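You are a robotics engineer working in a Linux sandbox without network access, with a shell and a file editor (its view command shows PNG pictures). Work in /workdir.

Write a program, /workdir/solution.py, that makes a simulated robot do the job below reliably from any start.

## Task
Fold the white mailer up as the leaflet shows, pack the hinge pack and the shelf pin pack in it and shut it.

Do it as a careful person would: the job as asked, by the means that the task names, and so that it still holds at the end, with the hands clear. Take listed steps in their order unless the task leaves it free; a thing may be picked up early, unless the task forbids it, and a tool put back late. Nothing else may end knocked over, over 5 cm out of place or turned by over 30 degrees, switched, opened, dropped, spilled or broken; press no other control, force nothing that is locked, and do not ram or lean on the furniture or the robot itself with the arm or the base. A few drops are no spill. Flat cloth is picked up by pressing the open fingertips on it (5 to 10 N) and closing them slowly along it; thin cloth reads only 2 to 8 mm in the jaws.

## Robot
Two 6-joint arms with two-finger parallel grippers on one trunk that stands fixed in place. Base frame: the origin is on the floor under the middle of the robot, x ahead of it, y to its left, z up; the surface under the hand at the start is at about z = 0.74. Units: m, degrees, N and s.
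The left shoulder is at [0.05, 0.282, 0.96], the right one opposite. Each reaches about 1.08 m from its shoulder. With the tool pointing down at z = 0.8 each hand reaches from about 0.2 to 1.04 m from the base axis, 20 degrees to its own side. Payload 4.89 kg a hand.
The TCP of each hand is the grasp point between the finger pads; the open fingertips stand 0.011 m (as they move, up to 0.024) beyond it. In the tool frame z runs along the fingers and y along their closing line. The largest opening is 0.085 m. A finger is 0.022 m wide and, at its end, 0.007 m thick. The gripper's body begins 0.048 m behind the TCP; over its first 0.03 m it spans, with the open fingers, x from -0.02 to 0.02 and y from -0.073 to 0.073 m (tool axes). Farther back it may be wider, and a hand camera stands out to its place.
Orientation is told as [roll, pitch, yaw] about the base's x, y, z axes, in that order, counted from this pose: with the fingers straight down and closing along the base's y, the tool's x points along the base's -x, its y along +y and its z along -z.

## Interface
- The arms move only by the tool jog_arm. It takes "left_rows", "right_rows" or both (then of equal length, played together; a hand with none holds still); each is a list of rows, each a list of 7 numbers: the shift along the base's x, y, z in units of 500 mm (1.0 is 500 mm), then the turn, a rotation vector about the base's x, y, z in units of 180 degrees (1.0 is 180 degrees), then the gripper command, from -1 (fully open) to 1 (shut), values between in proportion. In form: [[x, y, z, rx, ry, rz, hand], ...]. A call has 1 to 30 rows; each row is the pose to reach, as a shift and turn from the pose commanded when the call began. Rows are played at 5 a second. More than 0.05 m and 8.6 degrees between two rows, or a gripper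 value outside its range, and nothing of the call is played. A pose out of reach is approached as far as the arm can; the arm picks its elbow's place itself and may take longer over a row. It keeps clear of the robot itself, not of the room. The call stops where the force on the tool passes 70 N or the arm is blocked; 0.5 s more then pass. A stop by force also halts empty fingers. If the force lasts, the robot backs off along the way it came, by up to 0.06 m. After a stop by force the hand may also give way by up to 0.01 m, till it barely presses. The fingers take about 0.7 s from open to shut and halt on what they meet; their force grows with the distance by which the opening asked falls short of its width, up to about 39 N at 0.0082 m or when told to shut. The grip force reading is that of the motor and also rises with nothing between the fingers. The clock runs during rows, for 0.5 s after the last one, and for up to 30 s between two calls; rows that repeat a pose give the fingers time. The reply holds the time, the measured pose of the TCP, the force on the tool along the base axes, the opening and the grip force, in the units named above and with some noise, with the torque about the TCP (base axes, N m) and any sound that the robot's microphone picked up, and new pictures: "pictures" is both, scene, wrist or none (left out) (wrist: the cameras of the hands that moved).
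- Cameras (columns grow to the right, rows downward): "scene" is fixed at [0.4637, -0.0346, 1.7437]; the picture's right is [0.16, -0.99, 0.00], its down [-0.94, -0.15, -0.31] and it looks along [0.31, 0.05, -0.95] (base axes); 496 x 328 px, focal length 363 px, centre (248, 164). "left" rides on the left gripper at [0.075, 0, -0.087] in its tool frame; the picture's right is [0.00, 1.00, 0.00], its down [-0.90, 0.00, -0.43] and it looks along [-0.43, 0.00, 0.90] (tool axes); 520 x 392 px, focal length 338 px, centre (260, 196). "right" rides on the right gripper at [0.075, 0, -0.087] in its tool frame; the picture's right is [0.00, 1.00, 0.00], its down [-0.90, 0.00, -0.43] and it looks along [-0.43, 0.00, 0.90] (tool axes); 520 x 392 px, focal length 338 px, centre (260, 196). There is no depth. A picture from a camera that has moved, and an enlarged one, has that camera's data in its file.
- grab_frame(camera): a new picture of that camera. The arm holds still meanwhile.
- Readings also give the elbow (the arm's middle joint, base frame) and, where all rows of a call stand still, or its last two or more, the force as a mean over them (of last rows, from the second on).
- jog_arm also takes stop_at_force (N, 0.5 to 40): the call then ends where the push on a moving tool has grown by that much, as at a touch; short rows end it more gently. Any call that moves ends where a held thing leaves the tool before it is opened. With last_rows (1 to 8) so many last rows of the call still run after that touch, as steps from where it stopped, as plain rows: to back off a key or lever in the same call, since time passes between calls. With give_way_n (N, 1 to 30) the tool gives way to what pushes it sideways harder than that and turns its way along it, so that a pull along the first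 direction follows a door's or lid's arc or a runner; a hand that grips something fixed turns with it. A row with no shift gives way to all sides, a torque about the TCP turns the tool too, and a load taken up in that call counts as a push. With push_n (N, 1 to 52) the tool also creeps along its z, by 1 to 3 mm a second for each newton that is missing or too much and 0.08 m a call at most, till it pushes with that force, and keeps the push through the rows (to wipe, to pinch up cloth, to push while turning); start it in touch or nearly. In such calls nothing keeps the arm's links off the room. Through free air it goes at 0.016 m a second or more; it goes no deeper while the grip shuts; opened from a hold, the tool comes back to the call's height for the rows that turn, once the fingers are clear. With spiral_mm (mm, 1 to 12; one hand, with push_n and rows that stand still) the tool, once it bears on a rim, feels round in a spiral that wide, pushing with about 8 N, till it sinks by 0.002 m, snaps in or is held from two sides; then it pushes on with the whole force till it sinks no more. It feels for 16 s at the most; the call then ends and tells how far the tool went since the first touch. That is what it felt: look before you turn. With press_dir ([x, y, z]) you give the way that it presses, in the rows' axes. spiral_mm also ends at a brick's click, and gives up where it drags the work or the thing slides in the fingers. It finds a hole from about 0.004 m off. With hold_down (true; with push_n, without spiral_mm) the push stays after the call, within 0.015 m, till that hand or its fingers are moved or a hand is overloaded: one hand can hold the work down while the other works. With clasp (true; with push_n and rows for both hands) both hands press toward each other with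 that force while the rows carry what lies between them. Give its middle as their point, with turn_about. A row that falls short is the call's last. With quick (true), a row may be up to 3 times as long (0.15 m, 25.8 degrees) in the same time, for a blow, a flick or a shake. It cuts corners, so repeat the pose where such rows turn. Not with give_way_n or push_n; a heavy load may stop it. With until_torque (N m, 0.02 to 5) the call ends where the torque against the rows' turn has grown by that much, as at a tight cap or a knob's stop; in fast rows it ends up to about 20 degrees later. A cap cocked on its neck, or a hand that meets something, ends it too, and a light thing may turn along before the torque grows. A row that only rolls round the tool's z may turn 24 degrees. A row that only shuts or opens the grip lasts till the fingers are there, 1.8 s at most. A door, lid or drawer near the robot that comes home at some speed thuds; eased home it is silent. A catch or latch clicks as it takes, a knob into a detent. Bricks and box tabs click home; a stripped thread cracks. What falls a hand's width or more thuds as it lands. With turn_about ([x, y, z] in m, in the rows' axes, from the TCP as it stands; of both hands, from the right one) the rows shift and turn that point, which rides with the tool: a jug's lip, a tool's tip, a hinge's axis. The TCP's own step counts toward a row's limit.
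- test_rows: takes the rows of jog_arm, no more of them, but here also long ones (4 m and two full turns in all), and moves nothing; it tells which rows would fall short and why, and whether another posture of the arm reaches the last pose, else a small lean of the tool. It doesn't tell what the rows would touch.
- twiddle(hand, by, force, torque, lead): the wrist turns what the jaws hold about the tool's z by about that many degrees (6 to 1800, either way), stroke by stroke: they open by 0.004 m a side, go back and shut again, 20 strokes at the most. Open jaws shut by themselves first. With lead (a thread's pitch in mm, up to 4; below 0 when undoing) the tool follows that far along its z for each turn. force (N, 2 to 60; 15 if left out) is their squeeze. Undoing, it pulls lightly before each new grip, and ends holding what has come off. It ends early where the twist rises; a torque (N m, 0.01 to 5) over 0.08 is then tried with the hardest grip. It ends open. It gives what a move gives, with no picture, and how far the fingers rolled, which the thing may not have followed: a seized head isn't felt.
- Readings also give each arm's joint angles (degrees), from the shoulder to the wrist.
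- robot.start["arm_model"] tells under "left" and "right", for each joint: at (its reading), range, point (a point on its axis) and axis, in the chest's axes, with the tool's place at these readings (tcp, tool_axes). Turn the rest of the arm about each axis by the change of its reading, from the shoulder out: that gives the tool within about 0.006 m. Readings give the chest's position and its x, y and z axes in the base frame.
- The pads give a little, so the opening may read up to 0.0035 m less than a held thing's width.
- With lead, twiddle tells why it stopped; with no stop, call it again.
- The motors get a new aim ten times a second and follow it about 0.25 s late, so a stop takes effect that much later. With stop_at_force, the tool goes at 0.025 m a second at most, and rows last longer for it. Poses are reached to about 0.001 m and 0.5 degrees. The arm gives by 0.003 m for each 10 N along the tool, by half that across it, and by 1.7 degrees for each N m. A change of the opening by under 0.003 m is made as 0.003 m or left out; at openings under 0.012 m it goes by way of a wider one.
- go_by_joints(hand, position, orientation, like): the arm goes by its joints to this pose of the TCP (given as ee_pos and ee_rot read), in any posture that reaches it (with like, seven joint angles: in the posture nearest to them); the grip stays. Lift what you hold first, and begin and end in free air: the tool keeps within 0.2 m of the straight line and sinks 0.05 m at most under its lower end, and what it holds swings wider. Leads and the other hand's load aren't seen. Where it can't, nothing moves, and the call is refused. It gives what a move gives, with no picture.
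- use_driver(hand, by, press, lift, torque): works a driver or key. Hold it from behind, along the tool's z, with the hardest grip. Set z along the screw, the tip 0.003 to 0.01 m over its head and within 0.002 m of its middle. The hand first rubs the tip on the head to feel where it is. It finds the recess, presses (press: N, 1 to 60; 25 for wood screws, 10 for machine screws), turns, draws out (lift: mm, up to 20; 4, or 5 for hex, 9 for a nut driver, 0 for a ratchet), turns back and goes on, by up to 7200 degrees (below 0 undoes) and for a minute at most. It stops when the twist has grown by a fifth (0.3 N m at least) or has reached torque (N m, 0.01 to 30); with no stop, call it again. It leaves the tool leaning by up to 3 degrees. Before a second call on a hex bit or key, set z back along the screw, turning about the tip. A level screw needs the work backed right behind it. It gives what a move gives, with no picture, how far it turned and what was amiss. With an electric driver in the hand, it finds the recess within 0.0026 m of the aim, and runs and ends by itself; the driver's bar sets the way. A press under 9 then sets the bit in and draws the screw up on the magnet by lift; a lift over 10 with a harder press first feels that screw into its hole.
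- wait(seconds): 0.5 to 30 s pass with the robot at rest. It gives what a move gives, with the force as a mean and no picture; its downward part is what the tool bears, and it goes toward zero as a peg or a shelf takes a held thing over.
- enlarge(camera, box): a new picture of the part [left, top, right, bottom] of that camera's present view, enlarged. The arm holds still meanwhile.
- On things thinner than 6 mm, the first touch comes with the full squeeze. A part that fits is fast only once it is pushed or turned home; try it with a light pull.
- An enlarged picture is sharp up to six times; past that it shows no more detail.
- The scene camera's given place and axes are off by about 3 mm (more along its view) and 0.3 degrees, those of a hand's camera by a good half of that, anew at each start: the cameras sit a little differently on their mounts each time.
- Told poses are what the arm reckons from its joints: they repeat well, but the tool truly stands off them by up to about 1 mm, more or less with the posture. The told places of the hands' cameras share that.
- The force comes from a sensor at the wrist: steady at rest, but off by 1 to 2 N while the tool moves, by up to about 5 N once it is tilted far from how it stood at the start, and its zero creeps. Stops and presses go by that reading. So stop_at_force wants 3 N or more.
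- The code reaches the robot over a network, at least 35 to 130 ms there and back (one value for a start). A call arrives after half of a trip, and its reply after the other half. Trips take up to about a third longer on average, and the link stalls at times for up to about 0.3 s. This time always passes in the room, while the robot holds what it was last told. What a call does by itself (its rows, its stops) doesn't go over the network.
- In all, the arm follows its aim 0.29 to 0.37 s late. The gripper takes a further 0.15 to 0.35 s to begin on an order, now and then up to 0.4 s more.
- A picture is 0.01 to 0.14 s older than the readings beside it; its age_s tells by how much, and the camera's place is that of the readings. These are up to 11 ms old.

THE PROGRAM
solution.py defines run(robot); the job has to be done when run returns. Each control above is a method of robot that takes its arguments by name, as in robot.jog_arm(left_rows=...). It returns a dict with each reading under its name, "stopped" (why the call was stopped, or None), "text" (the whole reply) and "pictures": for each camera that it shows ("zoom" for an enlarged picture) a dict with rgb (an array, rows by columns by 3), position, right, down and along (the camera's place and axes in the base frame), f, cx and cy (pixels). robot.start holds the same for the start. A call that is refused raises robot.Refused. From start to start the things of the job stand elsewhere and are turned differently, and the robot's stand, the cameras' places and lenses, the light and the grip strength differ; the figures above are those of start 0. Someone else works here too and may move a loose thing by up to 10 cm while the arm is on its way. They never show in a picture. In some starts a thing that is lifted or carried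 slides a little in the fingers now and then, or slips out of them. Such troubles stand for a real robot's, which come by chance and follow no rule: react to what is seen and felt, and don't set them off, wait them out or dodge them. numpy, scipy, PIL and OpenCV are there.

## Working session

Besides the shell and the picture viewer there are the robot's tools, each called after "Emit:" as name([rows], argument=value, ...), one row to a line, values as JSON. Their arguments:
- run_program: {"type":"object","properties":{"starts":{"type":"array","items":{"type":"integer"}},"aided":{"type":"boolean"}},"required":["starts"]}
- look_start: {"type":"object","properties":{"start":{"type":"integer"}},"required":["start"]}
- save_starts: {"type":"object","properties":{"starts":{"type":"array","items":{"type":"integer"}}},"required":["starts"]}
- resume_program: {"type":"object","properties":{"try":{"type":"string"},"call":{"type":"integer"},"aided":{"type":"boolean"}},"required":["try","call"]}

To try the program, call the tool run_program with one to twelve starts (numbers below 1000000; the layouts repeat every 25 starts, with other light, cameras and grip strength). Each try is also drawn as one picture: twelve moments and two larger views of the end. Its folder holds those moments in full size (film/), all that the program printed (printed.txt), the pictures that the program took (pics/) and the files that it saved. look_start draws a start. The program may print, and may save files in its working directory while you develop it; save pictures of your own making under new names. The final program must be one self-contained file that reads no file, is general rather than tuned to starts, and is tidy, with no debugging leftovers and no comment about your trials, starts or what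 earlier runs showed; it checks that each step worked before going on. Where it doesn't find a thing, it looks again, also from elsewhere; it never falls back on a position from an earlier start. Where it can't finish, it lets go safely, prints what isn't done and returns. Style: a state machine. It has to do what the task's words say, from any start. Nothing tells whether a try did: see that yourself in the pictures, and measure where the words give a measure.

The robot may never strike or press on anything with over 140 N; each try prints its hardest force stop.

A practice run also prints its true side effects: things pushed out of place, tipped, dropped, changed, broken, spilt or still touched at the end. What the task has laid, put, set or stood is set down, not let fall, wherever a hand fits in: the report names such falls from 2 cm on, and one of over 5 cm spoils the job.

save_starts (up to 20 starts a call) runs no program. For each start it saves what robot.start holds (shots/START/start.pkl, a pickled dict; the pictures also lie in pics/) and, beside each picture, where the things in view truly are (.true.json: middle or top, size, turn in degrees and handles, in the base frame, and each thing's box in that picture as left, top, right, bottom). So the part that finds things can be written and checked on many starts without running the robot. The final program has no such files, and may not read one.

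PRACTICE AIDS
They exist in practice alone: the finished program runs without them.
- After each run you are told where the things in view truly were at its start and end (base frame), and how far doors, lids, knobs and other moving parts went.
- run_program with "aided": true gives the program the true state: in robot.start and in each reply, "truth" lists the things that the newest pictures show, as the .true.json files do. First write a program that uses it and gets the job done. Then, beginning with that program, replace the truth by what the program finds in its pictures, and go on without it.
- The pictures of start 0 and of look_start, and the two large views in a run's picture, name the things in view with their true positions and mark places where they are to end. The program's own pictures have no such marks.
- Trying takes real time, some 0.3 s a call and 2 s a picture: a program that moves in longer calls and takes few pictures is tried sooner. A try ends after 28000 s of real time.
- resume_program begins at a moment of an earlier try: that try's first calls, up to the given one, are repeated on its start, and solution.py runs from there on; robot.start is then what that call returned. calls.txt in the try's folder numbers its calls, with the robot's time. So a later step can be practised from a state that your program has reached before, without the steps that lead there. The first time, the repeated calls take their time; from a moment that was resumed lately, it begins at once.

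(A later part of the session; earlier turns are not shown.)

```bash
cd /workdir && cp keep_v4.py solution.py && md5sum solution.py
```

```text
e60eba598297f7822ea55d91641f7396  solution.py
```

```bash
cd /workdir && md5sum solution.py keep_v4.py
```

```text
e60eba598297f7822ea55d91641f7396  solution.py
e60eba598297f7822ea55d91641f7396  keep_v4.py
```

Emit:
run_program(starts=[2025,2027,2030,2031,2033,2035,2036])

```text
start 2025: the program ran to its end; ended at 526 s after 245 calls; force stops 0; side effects: none; picture: runs/089_start2025/film.png
truly, at the start (base frame, m): white mailer middle [0.789, 0.016, 0.741], turned -127.0 degrees; hinge pack middle [0.84, 0.315, 0.749], turned 48.0 degrees; white mailer inside top [0.792, 0.014, 0.743], turned -127.0 degrees; shelf pin pack middle [0.735, -0.278, 0.749], turned -173.0 degrees; white mailer right inner wall middle [0.678, -0.131, 0.741], turned to 0.0 degrees (shut 90.0, open 0.0); white mailer right wall top middle [0.696, -0.108, 0.741], turned to -0.0 degrees (shut 90.0, open 0.0); white mailer right outer wall middle [0.714, -0.084, 0.741], turned to -0.0 degrees (shut 90.0, open 0.0); white mailer right back ear middle [0.78, -0.123, 0.741], turned to 0.0 degrees (shut 90.0, open 0.0); white mailer right front ear middle [0.657, -0.031, 0.741], turned to -0.0 degrees (shut 90.0, open 0.0); white mailer right lid wing middle [0.849, -0.162, 0.741], turned to 0.0 degrees (shut 90.0, open 0.0); white mailer back wall middle [0.851, -0.031, 0.741], turned to -0.0 degrees (shut 90.0, open 0.0); white mailer front wall middle [0.726, 0.063, 0.741], turned to 0.0 degrees (shut 90.0, open 0.0); white mailer lid middle [0.912, -0.076, 0.741], turned to -0.0 degrees (shut 90.0, open 0.0)
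truly, at the end (base frame, m): white mailer middle [0.697, -0.001, 0.741], turned -92.0 degrees; white mailer right wall top middle [0.694, -0.096, 0.794], turned to 91.4 degrees (shut 90.0, open 0.0); white mailer lid middle [0.697, -0.001, 0.792], turned to 91.4 degrees (shut 90.0, open 0.0); white mailer right lid wing middle [0.695, -0.087, 0.773], turned to 94.3 degrees (shut 90.0, open 0.0); white mailer right inner wall middle [0.694, -0.093, 0.769], turned to 87.8 degrees (shut 90.0, open 0.0); white mailer right outer wall middle [0.694, -0.1, 0.768], turned to 89.5 degrees (shut 90.0, open 0.0); white mailer left wall top middle [0.7, 0.094, 0.794], turned to 92.6 degrees (shut 90.0, open 0.0); white mailer front wall middle [0.645, 0.0, 0.768], turned to 89.2 degrees (shut 90.0, open 0.0); white mailer tuck flap middle [0.648, 0.0, 0.767], turned to 88.1 degrees (shut 90.0, open 0.0); white mailer left front ear middle [0.67, 0.095, 0.767], turned to 89.4 degrees (shut 90.0, open 0.0); white mailer back wall middle [0.748, -0.003, 0.768], turned to 91.2 degrees (shut 90.0, open 0.0); white mailer left lid wing middle [0.7, 0.084, 0.773], turned to 95.9 degrees (shut 90.0, open 0.0); white mailer left inner wall middle [0.7, 0.09, 0.768], turned to 86.6 degrees (shut 90.0, open 0.0); white mailer left outer wall middle [0.7, 0.097, 0.768], turned to 89.5 degrees (shut 90.0, open 0.0)
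truly, parts that move: white mailer right inner wall turns from 90 (shut) to 0 (open) degrees: 0 at the start, 0 to 109 on the way, 87.8 at the end; white mailer right wall top turns from 90 (shut) to 0 (open) degrees: -0 at the start, -0 to 98.4 on the way, 91.4 at the end; white mailer right outer wall turns from 90 (shut) to 0 (open) degrees: -0 at the start, -0 to 90.5 on the way, 89.5 at the end; white mailer right back ear turns from 90 (shut) to 0 (open) degrees: 0 at the start, -6.9 to 160.7 on the way, 89.4 at the end; white mailer right front ear turns from 90 (shut) to 0 (open) degrees: -0 at the start, -34.1 to 164.7 on the way, 89.4 at the end; white mailer right lid wing turns from 90 (shut) to 0 (open) degrees: 0 at the start, 0 to 161.4 on the way, 94.3 at the end; white mailer back wall turns from 90 (shut) to 0 (open) degrees: -0 at the start, -0 to 138 on the way, 91.2 at the end; white mailer front wall turns from 90 (shut) to 0 (open) degrees: 0 at the start, -2.4 to 148.3 on the way, 89.2 at the end
The mailer is folded, packed and shut.

start 2027: the program ran to its end; ended at 569 s after 277 calls; force stops 0; side effects: none; picture: runs/089_start2027/film.png
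truly, at the start (base frame, m): white mailer middle [0.772, -0.094, 0.741], turned -150.0 degrees; hinge pack middle [0.934, 0.307, 0.749], turned -57.0 degrees; white mailer inside top [0.774, -0.097, 0.743], turned -150.0 degrees; shelf pin pack middle [0.672, -0.311, 0.749], turned 5.0 degrees; white mailer right lid wing middle [0.756, -0.281, 0.741], turned to 0.0 degrees (shut 90.0, open 0.0); white mailer right back ear middle [0.708, -0.218, 0.741], turned to 0.0 degrees (shut 90.0, open 0.0); white mailer right inner wall middle [0.612, -0.185, 0.741], turned to -0.0 degrees (shut 90.0, open 0.0); white mailer right wall top middle [0.637, -0.171, 0.741], turned to -0.0 degrees (shut 90.0, open 0.0); white mailer right outer wall middle [0.663, -0.156, 0.741], turned to -0.0 degrees (shut 90.0, open 0.0); white mailer lid middle [0.848, -0.228, 0.741], turned to -0.0 degrees (shut 90.0, open 0.0); white mailer back wall middle [0.81, -0.162, 0.741], turned to -0.0 degrees (shut 90.0, open 0.0); white mailer tuck flap middle [0.884, -0.291, 0.741], turned to -0.0 degrees (shut 90.0, open 0.0); white mailer right front ear middle [0.632, -0.085, 0.741], turned to -0.0 degrees (shut 90.0, open 0.0); white mailer front wall middle [0.733, -0.026, 0.741], turned to 0.0 degrees (shut 90.0, open 0.0); white mailer left lid wing middle [0.941, -0.176, 0.741], turned to 0.0 degrees (shut 90.0, open 0.0)
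truly, at the end (base frame, m): white mailer middle [0.696, 0.003, 0.741], turned -91.0 degrees; hinge pack middle [0.7, 0.032, 0.752], turned -1.0 degrees; white mailer right wall top middle [0.694, -0.093, 0.794], turned to 91.1 degrees (shut 90.0, open 0.0); white mailer lid middle [0.696, 0.003, 0.792], turned to 91.3 degrees (shut 90.0, open 0.0); white mailer right lid wing middle [0.695, -0.083, 0.773], turned to 93.7 degrees (shut 90.0, open 0.0); white mailer right inner wall middle [0.694, -0.089, 0.769], turned to 88.1 degrees (shut 90.0, open 0.0); white mailer right outer wall middle [0.694, -0.096, 0.768], turned to 89.5 degrees (shut 90.0, open 0.0); white mailer left wall top middle [0.698, 0.098, 0.794], turned to 92.8 degrees (shut 90.0, open 0.0); white mailer front wall middle [0.644, 0.004, 0.768], turned to 89.2 degrees (shut 90.0, open 0.0); white mailer tuck flap middle [0.647, 0.004, 0.767], turned to 88.2 degrees (shut 90.0, open 0.0); white mailer left front ear middle [0.668, 0.098, 0.767], turned to 89.4 degrees (shut 90.0, open 0.0); white mailer back wall middle [0.747, 0.002, 0.768], turned to 91.3 degrees (shut 90.0, open 0.0); white mailer left lid wing middle [0.698, 0.088, 0.773], turned to 96.3 degrees (shut 90.0, open 0.0); white mailer left inner wall middle [0.697, 0.094, 0.768], turned to 86.4 degrees (shut 90.0, open 0.0); white mailer left outer wall middle [0.698, 0.101, 0.768], turned to 89.5 degrees (shut 90.0, open 0.0)
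truly, parts that move: white mailer right lid wing turns from 90 (shut) to 0 (open) degrees: 0 at the start, 0 to 161.8 on the way, 93.7 at the end; white mailer right back ear turns from 90 (shut) to 0 (open) degrees: 0 at the start, -6.1 to 159.4 on the way, 89.4 at the end; white mailer right inner wall turns from 90 (shut) to 0 (open) degrees: -0 at the start, -0 to 109.1 on the way, 88.1 at the end; white mailer right wall top turns from 90 (shut) to 0 (open) degrees: -0 at the start, -0 to 98.9 on the way, 91.1 at the end; white mailer right outer wall turns from 90 (shut) to 0 (open) degrees: -0 at the start, -0 to 90.5 on the way, 89.5 at the end; white mailer lid turns from 90 (shut) to 0 (open) degrees: -0 at the start, -28.9 to 91.3 on the way, 91.3 at the end; white mailer back wall turns from 90 (shut) to 0 (open) degrees: -0 at the start, -0.1 to 137.6 on the way, 91.3 at the end; white mailer tuck flap turns from 90 (shut) to 0 (open) degrees: -0 at the start, -4.3 to 119.5 on the way, 88.2 at the end
The mailer is folded, packed and shut.

start 2030: the program ran to its end; ended at 556 s after 255 calls; force stops 0; side effects: none; picture: runs/089_start2030/film.png
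truly, at the start (base frame, m): white mailer middle [0.695, -0.064, 0.741], turned -121.0 degrees; hinge pack middle [0.735, 0.212, 0.749], turned -102.0 degrees; white mailer inside top [0.699, -0.066, 0.743], turned -121.0 degrees; shelf pin pack middle [0.933, -0.343, 0.749], turned 148.0 degrees; white mailer left front ear middle [0.69, 0.076, 0.741], turned to -0.0 degrees (shut 90.0, open 0.0); white mailer right inner wall middle [0.6, -0.222, 0.741], turned to 0.0 degrees (shut 90.0, open 0.0); white mailer right wall top middle [0.615, -0.197, 0.741], turned to 0.0 degrees (shut 90.0, open 0.0); white mailer right back ear middle [0.7, -0.204, 0.741], turned to 0.0 degrees (shut 90.0, open 0.0); white mailer front wall middle [0.629, -0.024, 0.741], turned to 0.0 degrees (shut 90.0, open 0.0); white mailer right lid wing middle [0.774, -0.235, 0.741], turned to 0.0 degrees (shut 90.0, open 0.0); white mailer right outer wall middle [0.631, -0.171, 0.741], turned to -0.0 degrees (shut 90.0, open 0.0); white mailer left outer wall middle [0.76, 0.043, 0.741], turned to -0.0 degrees (shut 90.0, open 0.0); white mailer left wall top middle [0.775, 0.069, 0.741], turned to -0.0 degrees (shut 90.0, open 0.0); white mailer left inner wall middle [0.79, 0.093, 0.741], turned to 0.0 degrees (shut 90.0, open 0.0); white mailer right front ear middle [0.569, -0.125, 0.741], turned to -0.0 degrees (shut 90.0, open 0.0); white mailer back wall middle [0.762, -0.104, 0.741], turned to -0.0 degrees (shut 90.0, open 0.0)
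truly, at the end (base frame, m): white mailer middle [0.647, -0.003, 0.741], turned -94.0 degrees; shelf pin pack middle [0.648, -0.031, 0.752], turned 176.0 degrees; white mailer right wall top middle [0.641, -0.098, 0.794], turned to 91.4 degrees (shut 90.0, open 0.0); white mailer lid middle [0.648, -0.003, 0.792], turned to 91.4 degrees (shut 90.0, open 0.0); white mailer right lid wing middle [0.642, -0.088, 0.773], turned to 94.4 degrees (shut 90.0, open 0.0); white mailer right inner wall middle [0.641, -0.094, 0.769], turned to 87.8 degrees (shut 90.0, open 0.0); white mailer right outer wall middle [0.64, -0.101, 0.768], turned to 89.5 degrees (shut 90.0, open 0.0); white mailer left wall top middle [0.654, 0.092, 0.794], turned to 92.2 degrees (shut 90.0, open 0.0); white mailer front wall middle [0.596, 0.001, 0.768], turned to 89.2 degrees (shut 90.0, open 0.0); white mailer tuck flap middle [0.599, 0.001, 0.767], turned to 88.1 degrees (shut 90.0, open 0.0); white mailer left front ear middle [0.625, 0.094, 0.767], turned to 89.4 degrees (shut 90.0, open 0.0); white mailer back wall middle [0.698, -0.006, 0.768], turned to 91.2 degrees (shut 90.0, open 0.0); white mailer left lid wing middle [0.654, 0.082, 0.773], turned to 96.2 degrees (shut 90.0, open 0.0); white mailer left inner wall middle [0.654, 0.088, 0.769], turned to 87.1 degrees (shut 90.0, open 0.0); white mailer left outer wall middle [0.654, 0.095, 0.768], turned to 89.5 degrees (shut 90.0, open 0.0)
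truly, parts that move: white mailer left front ear turns from 90 (shut) to 0 (open) degrees: -0 at the start, -39.7 to 164.4 on the way, 89.4 at the end; white mailer right inner wall turns from 90 (shut) to 0 (open) degrees: 0 at the start, 0 to 108.5 on the way, 87.8 at the end; white mailer right wall top turns from 90 (shut) to 0 (open) degrees: 0 at the start, 0 to 98.7 on the way, 91.4 at the end; white mailer right back ear turns from 90 (shut) to 0 (open) degrees: 0 at the start, -6.9 to 161.3 on the way, 89.4 at the end; white mailer front wall turns from 90 (shut) to 0 (open) degrees: 0 at the start, -2.2 to 149.6 on the way, 89.2 at the end; white mailer right lid wing turns from 90 (shut) to 0 (open) degrees: 0 at the start, 0 to 165.7 on the way, 94.4 at the end; white mailer right outer wall turns from 90 (shut) to 0 (open) degrees: -0 at the start, -0 to 90.5 on the way, 89.5 at the end; white mailer left outer wall turns from 90 (shut) to 0 (open) degrees: -0 at the start, -0 to 90.5 on the way, 89.5 at the end
The mailer is folded, packed and shut.

start 2031: the program ran to its end; ended at 587 s after 272 calls; force stops 0; side effects: none; picture: runs/089_start2031/film.png
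truly, at the start (base frame, m): white mailer middle [0.799, 0.161, 0.741], turned -156.0 degrees; hinge pack middle [0.676, 0.368, 0.749], turned -108.0 degrees; white mailer inside top [0.801, 0.158, 0.743], turned -156.0 degrees; shelf pin pack middle [0.802, -0.16, 0.749], turned -2.0 degrees; white mailer right front ear middle [0.661, 0.185, 0.741], turned to -0.0 degrees (shut 90.0, open 0.0); white mailer right inner wall middle [0.631, 0.088, 0.741], turned to 0.0 degrees (shut 90.0, open 0.0); white mailer right lid wing middle [0.764, -0.023, 0.741], turned to 0.0 degrees (shut 90.0, open 0.0); white mailer right back ear middle [0.722, 0.044, 0.741], turned to 0.0 degrees (shut 90.0, open 0.0); white mailer right wall top middle [0.657, 0.099, 0.741], turned to -0.0 degrees (shut 90.0, open 0.0); white mailer front wall middle [0.768, 0.233, 0.741], turned to 0.0 degrees (shut 90.0, open 0.0); white mailer right outer wall middle [0.685, 0.111, 0.741], turned to -0.0 degrees (shut 90.0, open 0.0); white mailer left front ear middle [0.876, 0.278, 0.741], turned to -0.0 degrees (shut 90.0, open 0.0); white mailer lid middle [0.861, 0.02, 0.741], turned to -0.0 degrees (shut 90.0, open 0.0); white mailer tuck flap middle [0.89, -0.047, 0.741], turned to -0.0 degrees (shut 90.0, open 0.0)
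truly, at the end (base frame, m): white mailer middle [0.644, 0.002, 0.741], turned -90.0 degrees; white mailer right wall top middle [0.644, -0.093, 0.794], turned to 91.8 degrees (shut 90.0, open 0.0); white mailer lid middle [0.645, 0.002, 0.792], turned to 91.3 degrees (shut 90.0, open 0.0); white mailer right lid wing middle [0.645, -0.083, 0.773], turned to 95.1 degrees (shut 90.0, open 0.0); white mailer right inner wall middle [0.644, -0.089, 0.769], turned to 87.4 degrees (shut 90.0, open 0.0); white mailer right outer wall middle [0.644, -0.097, 0.768], turned to 89.5 degrees (shut 90.0, open 0.0); white mailer left wall top middle [0.644, 0.097, 0.794], turned to 92.3 degrees (shut 90.0, open 0.0); white mailer front wall middle [0.592, 0.002, 0.768], turned to 89.1 degrees (shut 90.0, open 0.0); white mailer tuck flap middle [0.595, 0.002, 0.767], turned to 88.2 degrees (shut 90.0, open 0.0); white mailer left front ear middle [0.615, 0.097, 0.767], turned to 89.4 degrees (shut 90.0, open 0.0); white mailer back wall middle [0.695, 0.002, 0.768], turned to 91.4 degrees (shut 90.0, open 0.0); white mailer left lid wing middle [0.645, 0.087, 0.773], turned to 96.3 degrees (shut 90.0, open 0.0); white mailer left inner wall middle [0.644, 0.093, 0.769], turned to 87.0 degrees (shut 90.0, open 0.0); white mailer left outer wall middle [0.644, 0.101, 0.768], turned to 89.5 degrees (shut 90.0, open 0.0)
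truly, parts that move: white mailer right front ear turns from 90 (shut) to 0 (open) degrees: -0 at the start, -38.2 to 162.8 on the way, 89.4 at the end; white mailer right inner wall turns from 90 (shut) to 0 (open) degrees: 0 at the start, 0 to 108.6 on the way, 87.4 at the end; white mailer right lid wing turns from 90 (shut) to 0 (open) degrees: 0 at the start, 0 to 162.4 on the way, 95.1 at the end; white mailer right back ear turns from 90 (shut) to 0 (open) degrees: 0 at the start, -6.6 to 160.4 on the way, 89.4 at the end; white mailer right wall top turns from 90 (shut) to 0 (open) degrees: -0 at the start, -0 to 98.6 on the way, 91.8 at the end; white mailer front wall turns from 90 (shut) to 0 (open) degrees: 0 at the start, -2.3 to 149.3 on the way, 89.1 at the end; white mailer right outer wall turns from 90 (shut) to 0 (open) degrees: -0 at the start, -0 to 90.5 on the way, 89.5 at the end; white mailer left front ear turns from 90 (shut) to 0 (open) degrees: -0 at the start, -38.2 to 164.3 on the way, 89.4 at the end
In "pack", the hinge pack is no longer where it was.
In "pack", the hinge pack is no longer where it was.
The mailer is folded, packed and shut.

start 2033: the program ran to its end; ended at 513 s after 238 calls; force stops 0; side effects: none; picture: runs/089_start2033/film.png
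truly, at the start (base frame, m): white mailer middle [0.732, -0.091, 0.741], turned -68.0 degrees; hinge pack middle [0.882, 0.114, 0.749], turned -54.0 degrees; white mailer inside top [0.736, -0.09, 0.743], turned -68.0 degrees; shelf pin pack middle [0.764, -0.37, 0.749], turned 83.0 degrees; white mailer left inner wall middle [0.664, 0.08, 0.741], turned to 0.0 degrees (shut 90.0, open 0.0); white mailer right front ear middle [0.704, -0.228, 0.741], turned to -0.0 degrees (shut 90.0, open 0.0); white mailer left wall top middle [0.675, 0.053, 0.741], turned to -0.0 degrees (shut 90.0, open 0.0); white mailer left front ear middle [0.618, -0.011, 0.741], turned to -0.0 degrees (shut 90.0, open 0.0); white mailer front wall middle [0.66, -0.12, 0.741], turned to 0.0 degrees (shut 90.0, open 0.0); white mailer left outer wall middle [0.686, 0.025, 0.741], turned to -0.0 degrees (shut 90.0, open 0.0); white mailer right outer wall middle [0.778, -0.207, 0.741], turned to -0.0 degrees (shut 90.0, open 0.0); white mailer right wall top middle [0.789, -0.235, 0.741], turned to -0.0 degrees (shut 90.0, open 0.0); white mailer right inner wall middle [0.8, -0.262, 0.741], turned to 0.0 degrees (shut 90.0, open 0.0); white mailer left back ear middle [0.76, 0.046, 0.741], turned to 0.0 degrees (shut 90.0, open 0.0); white mailer right back ear middle [0.847, -0.172, 0.741], turned to 0.0 degrees (shut 90.0, open 0.0); white mailer left lid wing middle [0.837, 0.065, 0.741], turned to 0.0 degrees (shut 90.0, open 0.0)
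truly, at the end (base frame, m): white mailer middle [0.648, -0.007, 0.741], turned -91.0 degrees; white mailer inside top [0.652, -0.007, 0.743], turned -91.0 degrees; white mailer right wall top middle [0.646, -0.102, 0.794], turned to 91.7 degrees (shut 90.0, open 0.0); white mailer lid middle [0.648, -0.007, 0.792], turned to 91.2 degrees (shut 90.0, open 0.0); white mailer right lid wing middle [0.647, -0.092, 0.773], turned to 95.2 degrees (shut 90.0, open 0.0); white mailer right inner wall middle [0.646, -0.098, 0.769], turned to 87.5 degrees (shut 90.0, open 0.0); white mailer right outer wall middle [0.646, -0.105, 0.768], turned to 89.5 degrees (shut 90.0, open 0.0); white mailer left wall top middle [0.649, 0.088, 0.794], turned to 92.1 degrees (shut 90.0, open 0.0); white mailer front wall middle [0.596, -0.006, 0.768], turned to 89.0 degrees (shut 90.0, open 0.0); white mailer tuck flap middle [0.599, -0.006, 0.767], turned to 88.3 degrees (shut 90.0, open 0.0); white mailer left front ear middle [0.62, 0.089, 0.767], turned to 89.4 degrees (shut 90.0, open 0.0); white mailer back wall middle [0.698, -0.008, 0.768], turned to 91.4 degrees (shut 90.0, open 0.0); white mailer left lid wing middle [0.65, 0.078, 0.773], turned to 96.0 degrees (shut 90.0, open 0.0); white mailer left inner wall middle [0.649, 0.084, 0.769], turned to 87.1 degrees (shut 90.0, open 0.0); white mailer left outer wall middle [0.649, 0.092, 0.768], turned to 89.5 degrees (shut 90.0, open 0.0)
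truly, parts that move: white mailer left inner wall turns from 90 (shut) to 0 (open) degrees: 0 at the start, 0 to 109.6 on the way, 87.1 at the end; white mailer right front ear turns from 90 (shut) to 0 (open) degrees: -0 at the start, -43.3 to 167 on the way, 89.4 at the end; white mailer left wall top turns from 90 (shut) to 0 (open) degrees: -0 at the start, -0 to 98.8 on the way, 92.1 at the end; white mailer left front ear turns from 90 (shut) to 0 (open) degrees: -0 at the start, -43.3 to 163.4 on the way, 89.4 at the end; white mailer front wall turns from 90 (shut) to 0 (open) degrees: 0 at the start, -2.2 to 150.5 on the way, 89 at the end; white mailer left outer wall turns from 90 (shut) to 0 (open) degrees: -0 at the start, -0 to 90.5 on the way, 89.5 at the end; white mailer right outer wall turns from 90 (shut) to 0 (open) degrees: -0 at the start, -0 to 90.5 on the way, 89.5 at the end; white mailer right wall top turns from 90 (shut) to 0 (open) degrees: -0 at the start, -0 to 99 on the way, 91.7 at the end
The mailer is folded, packed and shut.

start 2035: the program ran to its end; ended at 574 s after 263 calls; force stops 0; side effects: none; picture: runs/089_start2035/film.png
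truly, at the start (base frame, m): white mailer middle [0.719, 0.004, 0.741], turned 155.0 degrees; hinge pack middle [0.785, 0.171, 0.749], turned 74.0 degrees; white mailer inside top [0.717, 0.001, 0.743], turned 155.0 degrees; shelf pin pack middle [0.896, -0.317, 0.749], turned -169.0 degrees; white mailer right front ear middle [0.646, 0.124, 0.741], turned to -0.0 degrees (shut 90.0, open 0.0); white mailer right inner wall middle [0.553, 0.083, 0.741], turned to -0.0 degrees (shut 90.0, open 0.0); white mailer right wall top middle [0.579, 0.071, 0.741], turned to -0.0 degrees (shut 90.0, open 0.0); white mailer right outer wall middle [0.606, 0.058, 0.741], turned to -0.0 degrees (shut 90.0, open 0.0); white mailer tuck flap middle [0.621, -0.201, 0.741], turned to -0.0 degrees (shut 90.0, open 0.0); white mailer left lid wing middle [0.748, -0.182, 0.741], turned to 0.0 degrees (shut 90.0, open 0.0); white mailer lid middle [0.653, -0.135, 0.741], turned to -0.0 degrees (shut 90.0, open 0.0); white mailer right back ear middle [0.58, -0.015, 0.741], turned to 0.0 degrees (shut 90.0, open 0.0); white mailer front wall middle [0.753, 0.074, 0.741], turned to 0.0 degrees (shut 90.0, open 0.0); white mailer back wall middle [0.686, -0.066, 0.741], turned to -0.0 degrees (shut 90.0, open 0.0); white mailer right lid wing middle [0.557, -0.09, 0.741], turned to 0.0 degrees (shut 90.0, open 0.0); white mailer left back ear middle [0.792, -0.115, 0.741], turned to 0.0 degrees (shut 90.0, open 0.0)
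truly, at the end (base frame, m): white mailer middle [0.643, -0.004, 0.741], turned -90.0 degrees; shelf pin pack middle [0.648, -0.031, 0.752], turned 179.0 degrees; white mailer right wall top middle [0.643, -0.099, 0.794], turned to 91.5 degrees (shut 90.0, open 0.0); white mailer lid middle [0.643, -0.004, 0.792], turned to 91.2 degrees (shut 90.0, open 0.0); white mailer right lid wing middle [0.643, -0.089, 0.773], turned to 95.3 degrees (shut 90.0, open 0.0); white mailer right inner wall middle [0.643, -0.095, 0.769], turned to 87.7 degrees (shut 90.0, open 0.0); white mailer right outer wall middle [0.643, -0.102, 0.768], turned to 89.5 degrees (shut 90.0, open 0.0); white mailer left wall top middle [0.643, 0.092, 0.794], turned to 93.1 degrees (shut 90.0, open 0.0); white mailer front wall middle [0.591, -0.004, 0.768], turned to 89.0 degrees (shut 90.0, open 0.0); white mailer tuck flap middle [0.594, -0.004, 0.767], turned to 88.3 degrees (shut 90.0, open 0.0); white mailer left front ear middle [0.614, 0.092, 0.767], turned to 89.4 degrees (shut 90.0, open 0.0); white mailer back wall middle [0.694, -0.004, 0.768], turned to 91.4 degrees (shut 90.0, open 0.0); white mailer left lid wing middle [0.644, 0.081, 0.773], turned to 96.1 degrees (shut 90.0, open 0.0); white mailer left inner wall middle [0.643, 0.088, 0.768], turned to 86.1 degrees (shut 90.0, open 0.0); white mailer left outer wall middle [0.643, 0.095, 0.768], turned to 89.5 degrees (shut 90.0, open 0.0)
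truly, parts that move: white mailer right front ear turns from 90 (shut) to 0 (open) degrees: -0 at the start, -34.8 to 164.8 on the way, 89.4 at the end; white mailer right inner wall turns from 90 (shut) to 0 (open) degrees: -0 at the start, -0 to 108.5 on the way, 87.7 at the end; white mailer right wall top turns from 90 (shut) to 0 (open) degrees: -0 at the start, -0 to 98.8 on the way, 91.5 at the end; white mailer right outer wall turns from 90 (shut) to 0 (open) degrees: -0 at the start, -0 to 90.5 on the way, 89.5 at the end; white mailer tuck flap turns from 90 (shut) to 0 (open) degrees: -0 at the start, -4.4 to 118.9 on the way, 88.3 at the end; white mailer left lid wing turns from 90 (shut) to 0 (open) degrees: 0 at the start, 0 to 164.6 on the way, 96.1 at the end; white mailer lid turns from 90 (shut) to 0 (open) degrees: -0 at the start, -29.1 to 91.2 on the way, 91.2 at the end; white mailer right back ear turns from 90 (shut) to 0 (open) degrees: 0 at the start, -6.4 to 159.7 on the way, 89.4 at the end
The mailer is folded, packed and shut.

start 2036: the program ran to its end; ended at 624 s after 285 calls; force stops 0; side effects: none; picture: runs/089_start2036/film.png
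truly, at the start (base frame, m): white mailer middle [0.734, -0.09, 0.741], turned 118.0 degrees; hinge pack middle [0.693, 0.183, 0.749], turned -161.0 degrees; white mailer inside top [0.731, -0.092, 0.743], turned 118.0 degrees; shelf pin pack middle [0.791, -0.346, 0.749], turned -9.0 degrees; white mailer tuck flap middle [0.534, -0.197, 0.741], turned to -0.0 degrees (shut 90.0, open 0.0); white mailer left lid wing middle [0.647, -0.257, 0.741], turned to 0.0 degrees (shut 90.0, open 0.0); white mailer lid middle [0.598, -0.163, 0.741], turned to -0.0 degrees (shut 90.0, open 0.0); white mailer left back ear middle [0.722, -0.23, 0.741], turned to 0.0 degrees (shut 90.0, open 0.0); white mailer back wall middle [0.665, -0.127, 0.741], turned to -0.0 degrees (shut 90.0, open 0.0); white mailer right lid wing middle [0.547, -0.069, 0.741], turned to 0.0 degrees (shut 90.0, open 0.0); white mailer right inner wall middle [0.648, 0.072, 0.741], turned to 0.0 degrees (shut 90.0, open 0.0); white mailer left outer wall middle [0.793, -0.2, 0.741], turned to -0.0 degrees (shut 90.0, open 0.0); white mailer right wall top middle [0.661, 0.047, 0.741], turned to 0.0 degrees (shut 90.0, open 0.0); white mailer left wall top middle [0.807, -0.227, 0.741], turned to -0.0 degrees (shut 90.0, open 0.0); white mailer right back ear middle [0.612, -0.022, 0.741], turned to 0.0 degrees (shut 90.0, open 0.0); white mailer left inner wall middle [0.82, -0.252, 0.741], turned to -0.0 degrees (shut 90.0, open 0.0)
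truly, at the end (base frame, m): white mailer middle [0.643, -0.004, 0.741], turned -93.0 degrees; shelf pin pack middle [0.646, -0.034, 0.752], turned -4.0 degrees; white mailer right wall top middle [0.637, -0.099, 0.794], turned to 92.4 degrees (shut 90.0, open 0.0); white mailer lid middle [0.643, -0.004, 0.792], turned to 91.3 degrees (shut 90.0, open 0.0); white mailer right lid wing middle [0.638, -0.09, 0.773], turned to 93.4 degrees (shut 90.0, open 0.0); white mailer right inner wall middle [0.637, -0.095, 0.769], turned to 86.9 degrees (shut 90.0, open 0.0); white mailer right outer wall middle [0.637, -0.102, 0.768], turned to 89.5 degrees (shut 90.0, open 0.0); white mailer left wall top middle [0.648, 0.091, 0.794], turned to 94.1 degrees (shut 90.0, open 0.0); white mailer front wall middle [0.591, -0.001, 0.768], turned to 89.1 degrees (shut 90.0, open 0.0); white mailer tuck flap middle [0.594, -0.001, 0.767], turned to 88.2 degrees (shut 90.0, open 0.0); white mailer left front ear middle [0.619, 0.093, 0.767], turned to 89.4 degrees (shut 90.0, open 0.0); white mailer back wall middle [0.693, -0.007, 0.768], turned to 91.3 degrees (shut 90.0, open 0.0); white mailer left lid wing middle [0.648, 0.082, 0.773], turned to 93.0 degrees (shut 90.0, open 0.0); white mailer left inner wall middle [0.648, 0.087, 0.768], turned to 85.1 degrees (shut 90.0, open 0.0); white mailer left outer wall middle [0.649, 0.094, 0.768], turned to 89.5 degrees (shut 90.0, open 0.0)
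truly, parts that move: white mailer tuck flap turns from 90 (shut) to 0 (open) degrees: -0 at the start, -4 to 117.9 on the way, 88.2 at the end; white mailer left lid wing turns from 90 (shut) to 0 (open) degrees: 0 at the start, 0 to 160.4 on the way, 93 at the end; white mailer lid turns from 90 (shut) to 0 (open) degrees: -0 at the start, -29 to 91.3 on the way, 91.3 at the end; white mailer left back ear turns from 90 (shut) to 0 (open) degrees: 0 at the start, -6.1 to 159.5 on the way, 89.4 at the end; white mailer back wall turns from 90 (shut) to 0 (open) degrees: -0 at the start, -0 to 137.6 on the way, 91.3 at the end; white mailer right lid wing turns from 90 (shut) to 0 (open) degrees: 0 at the start, 0 to 159.6 on the way, 93.4 at the end; white mailer right inner wall turns from 90 (shut) to 0 (open) degrees: 0 at the start, 0 to 108.9 on the way, 86.9 at the end; white mailer left outer wall turns from 90 (shut) to 0 (open) degrees: -0 at the start, -0 to 90.5 on the way, 89.5 at the end
The mailer is folded, packed and shut.
```

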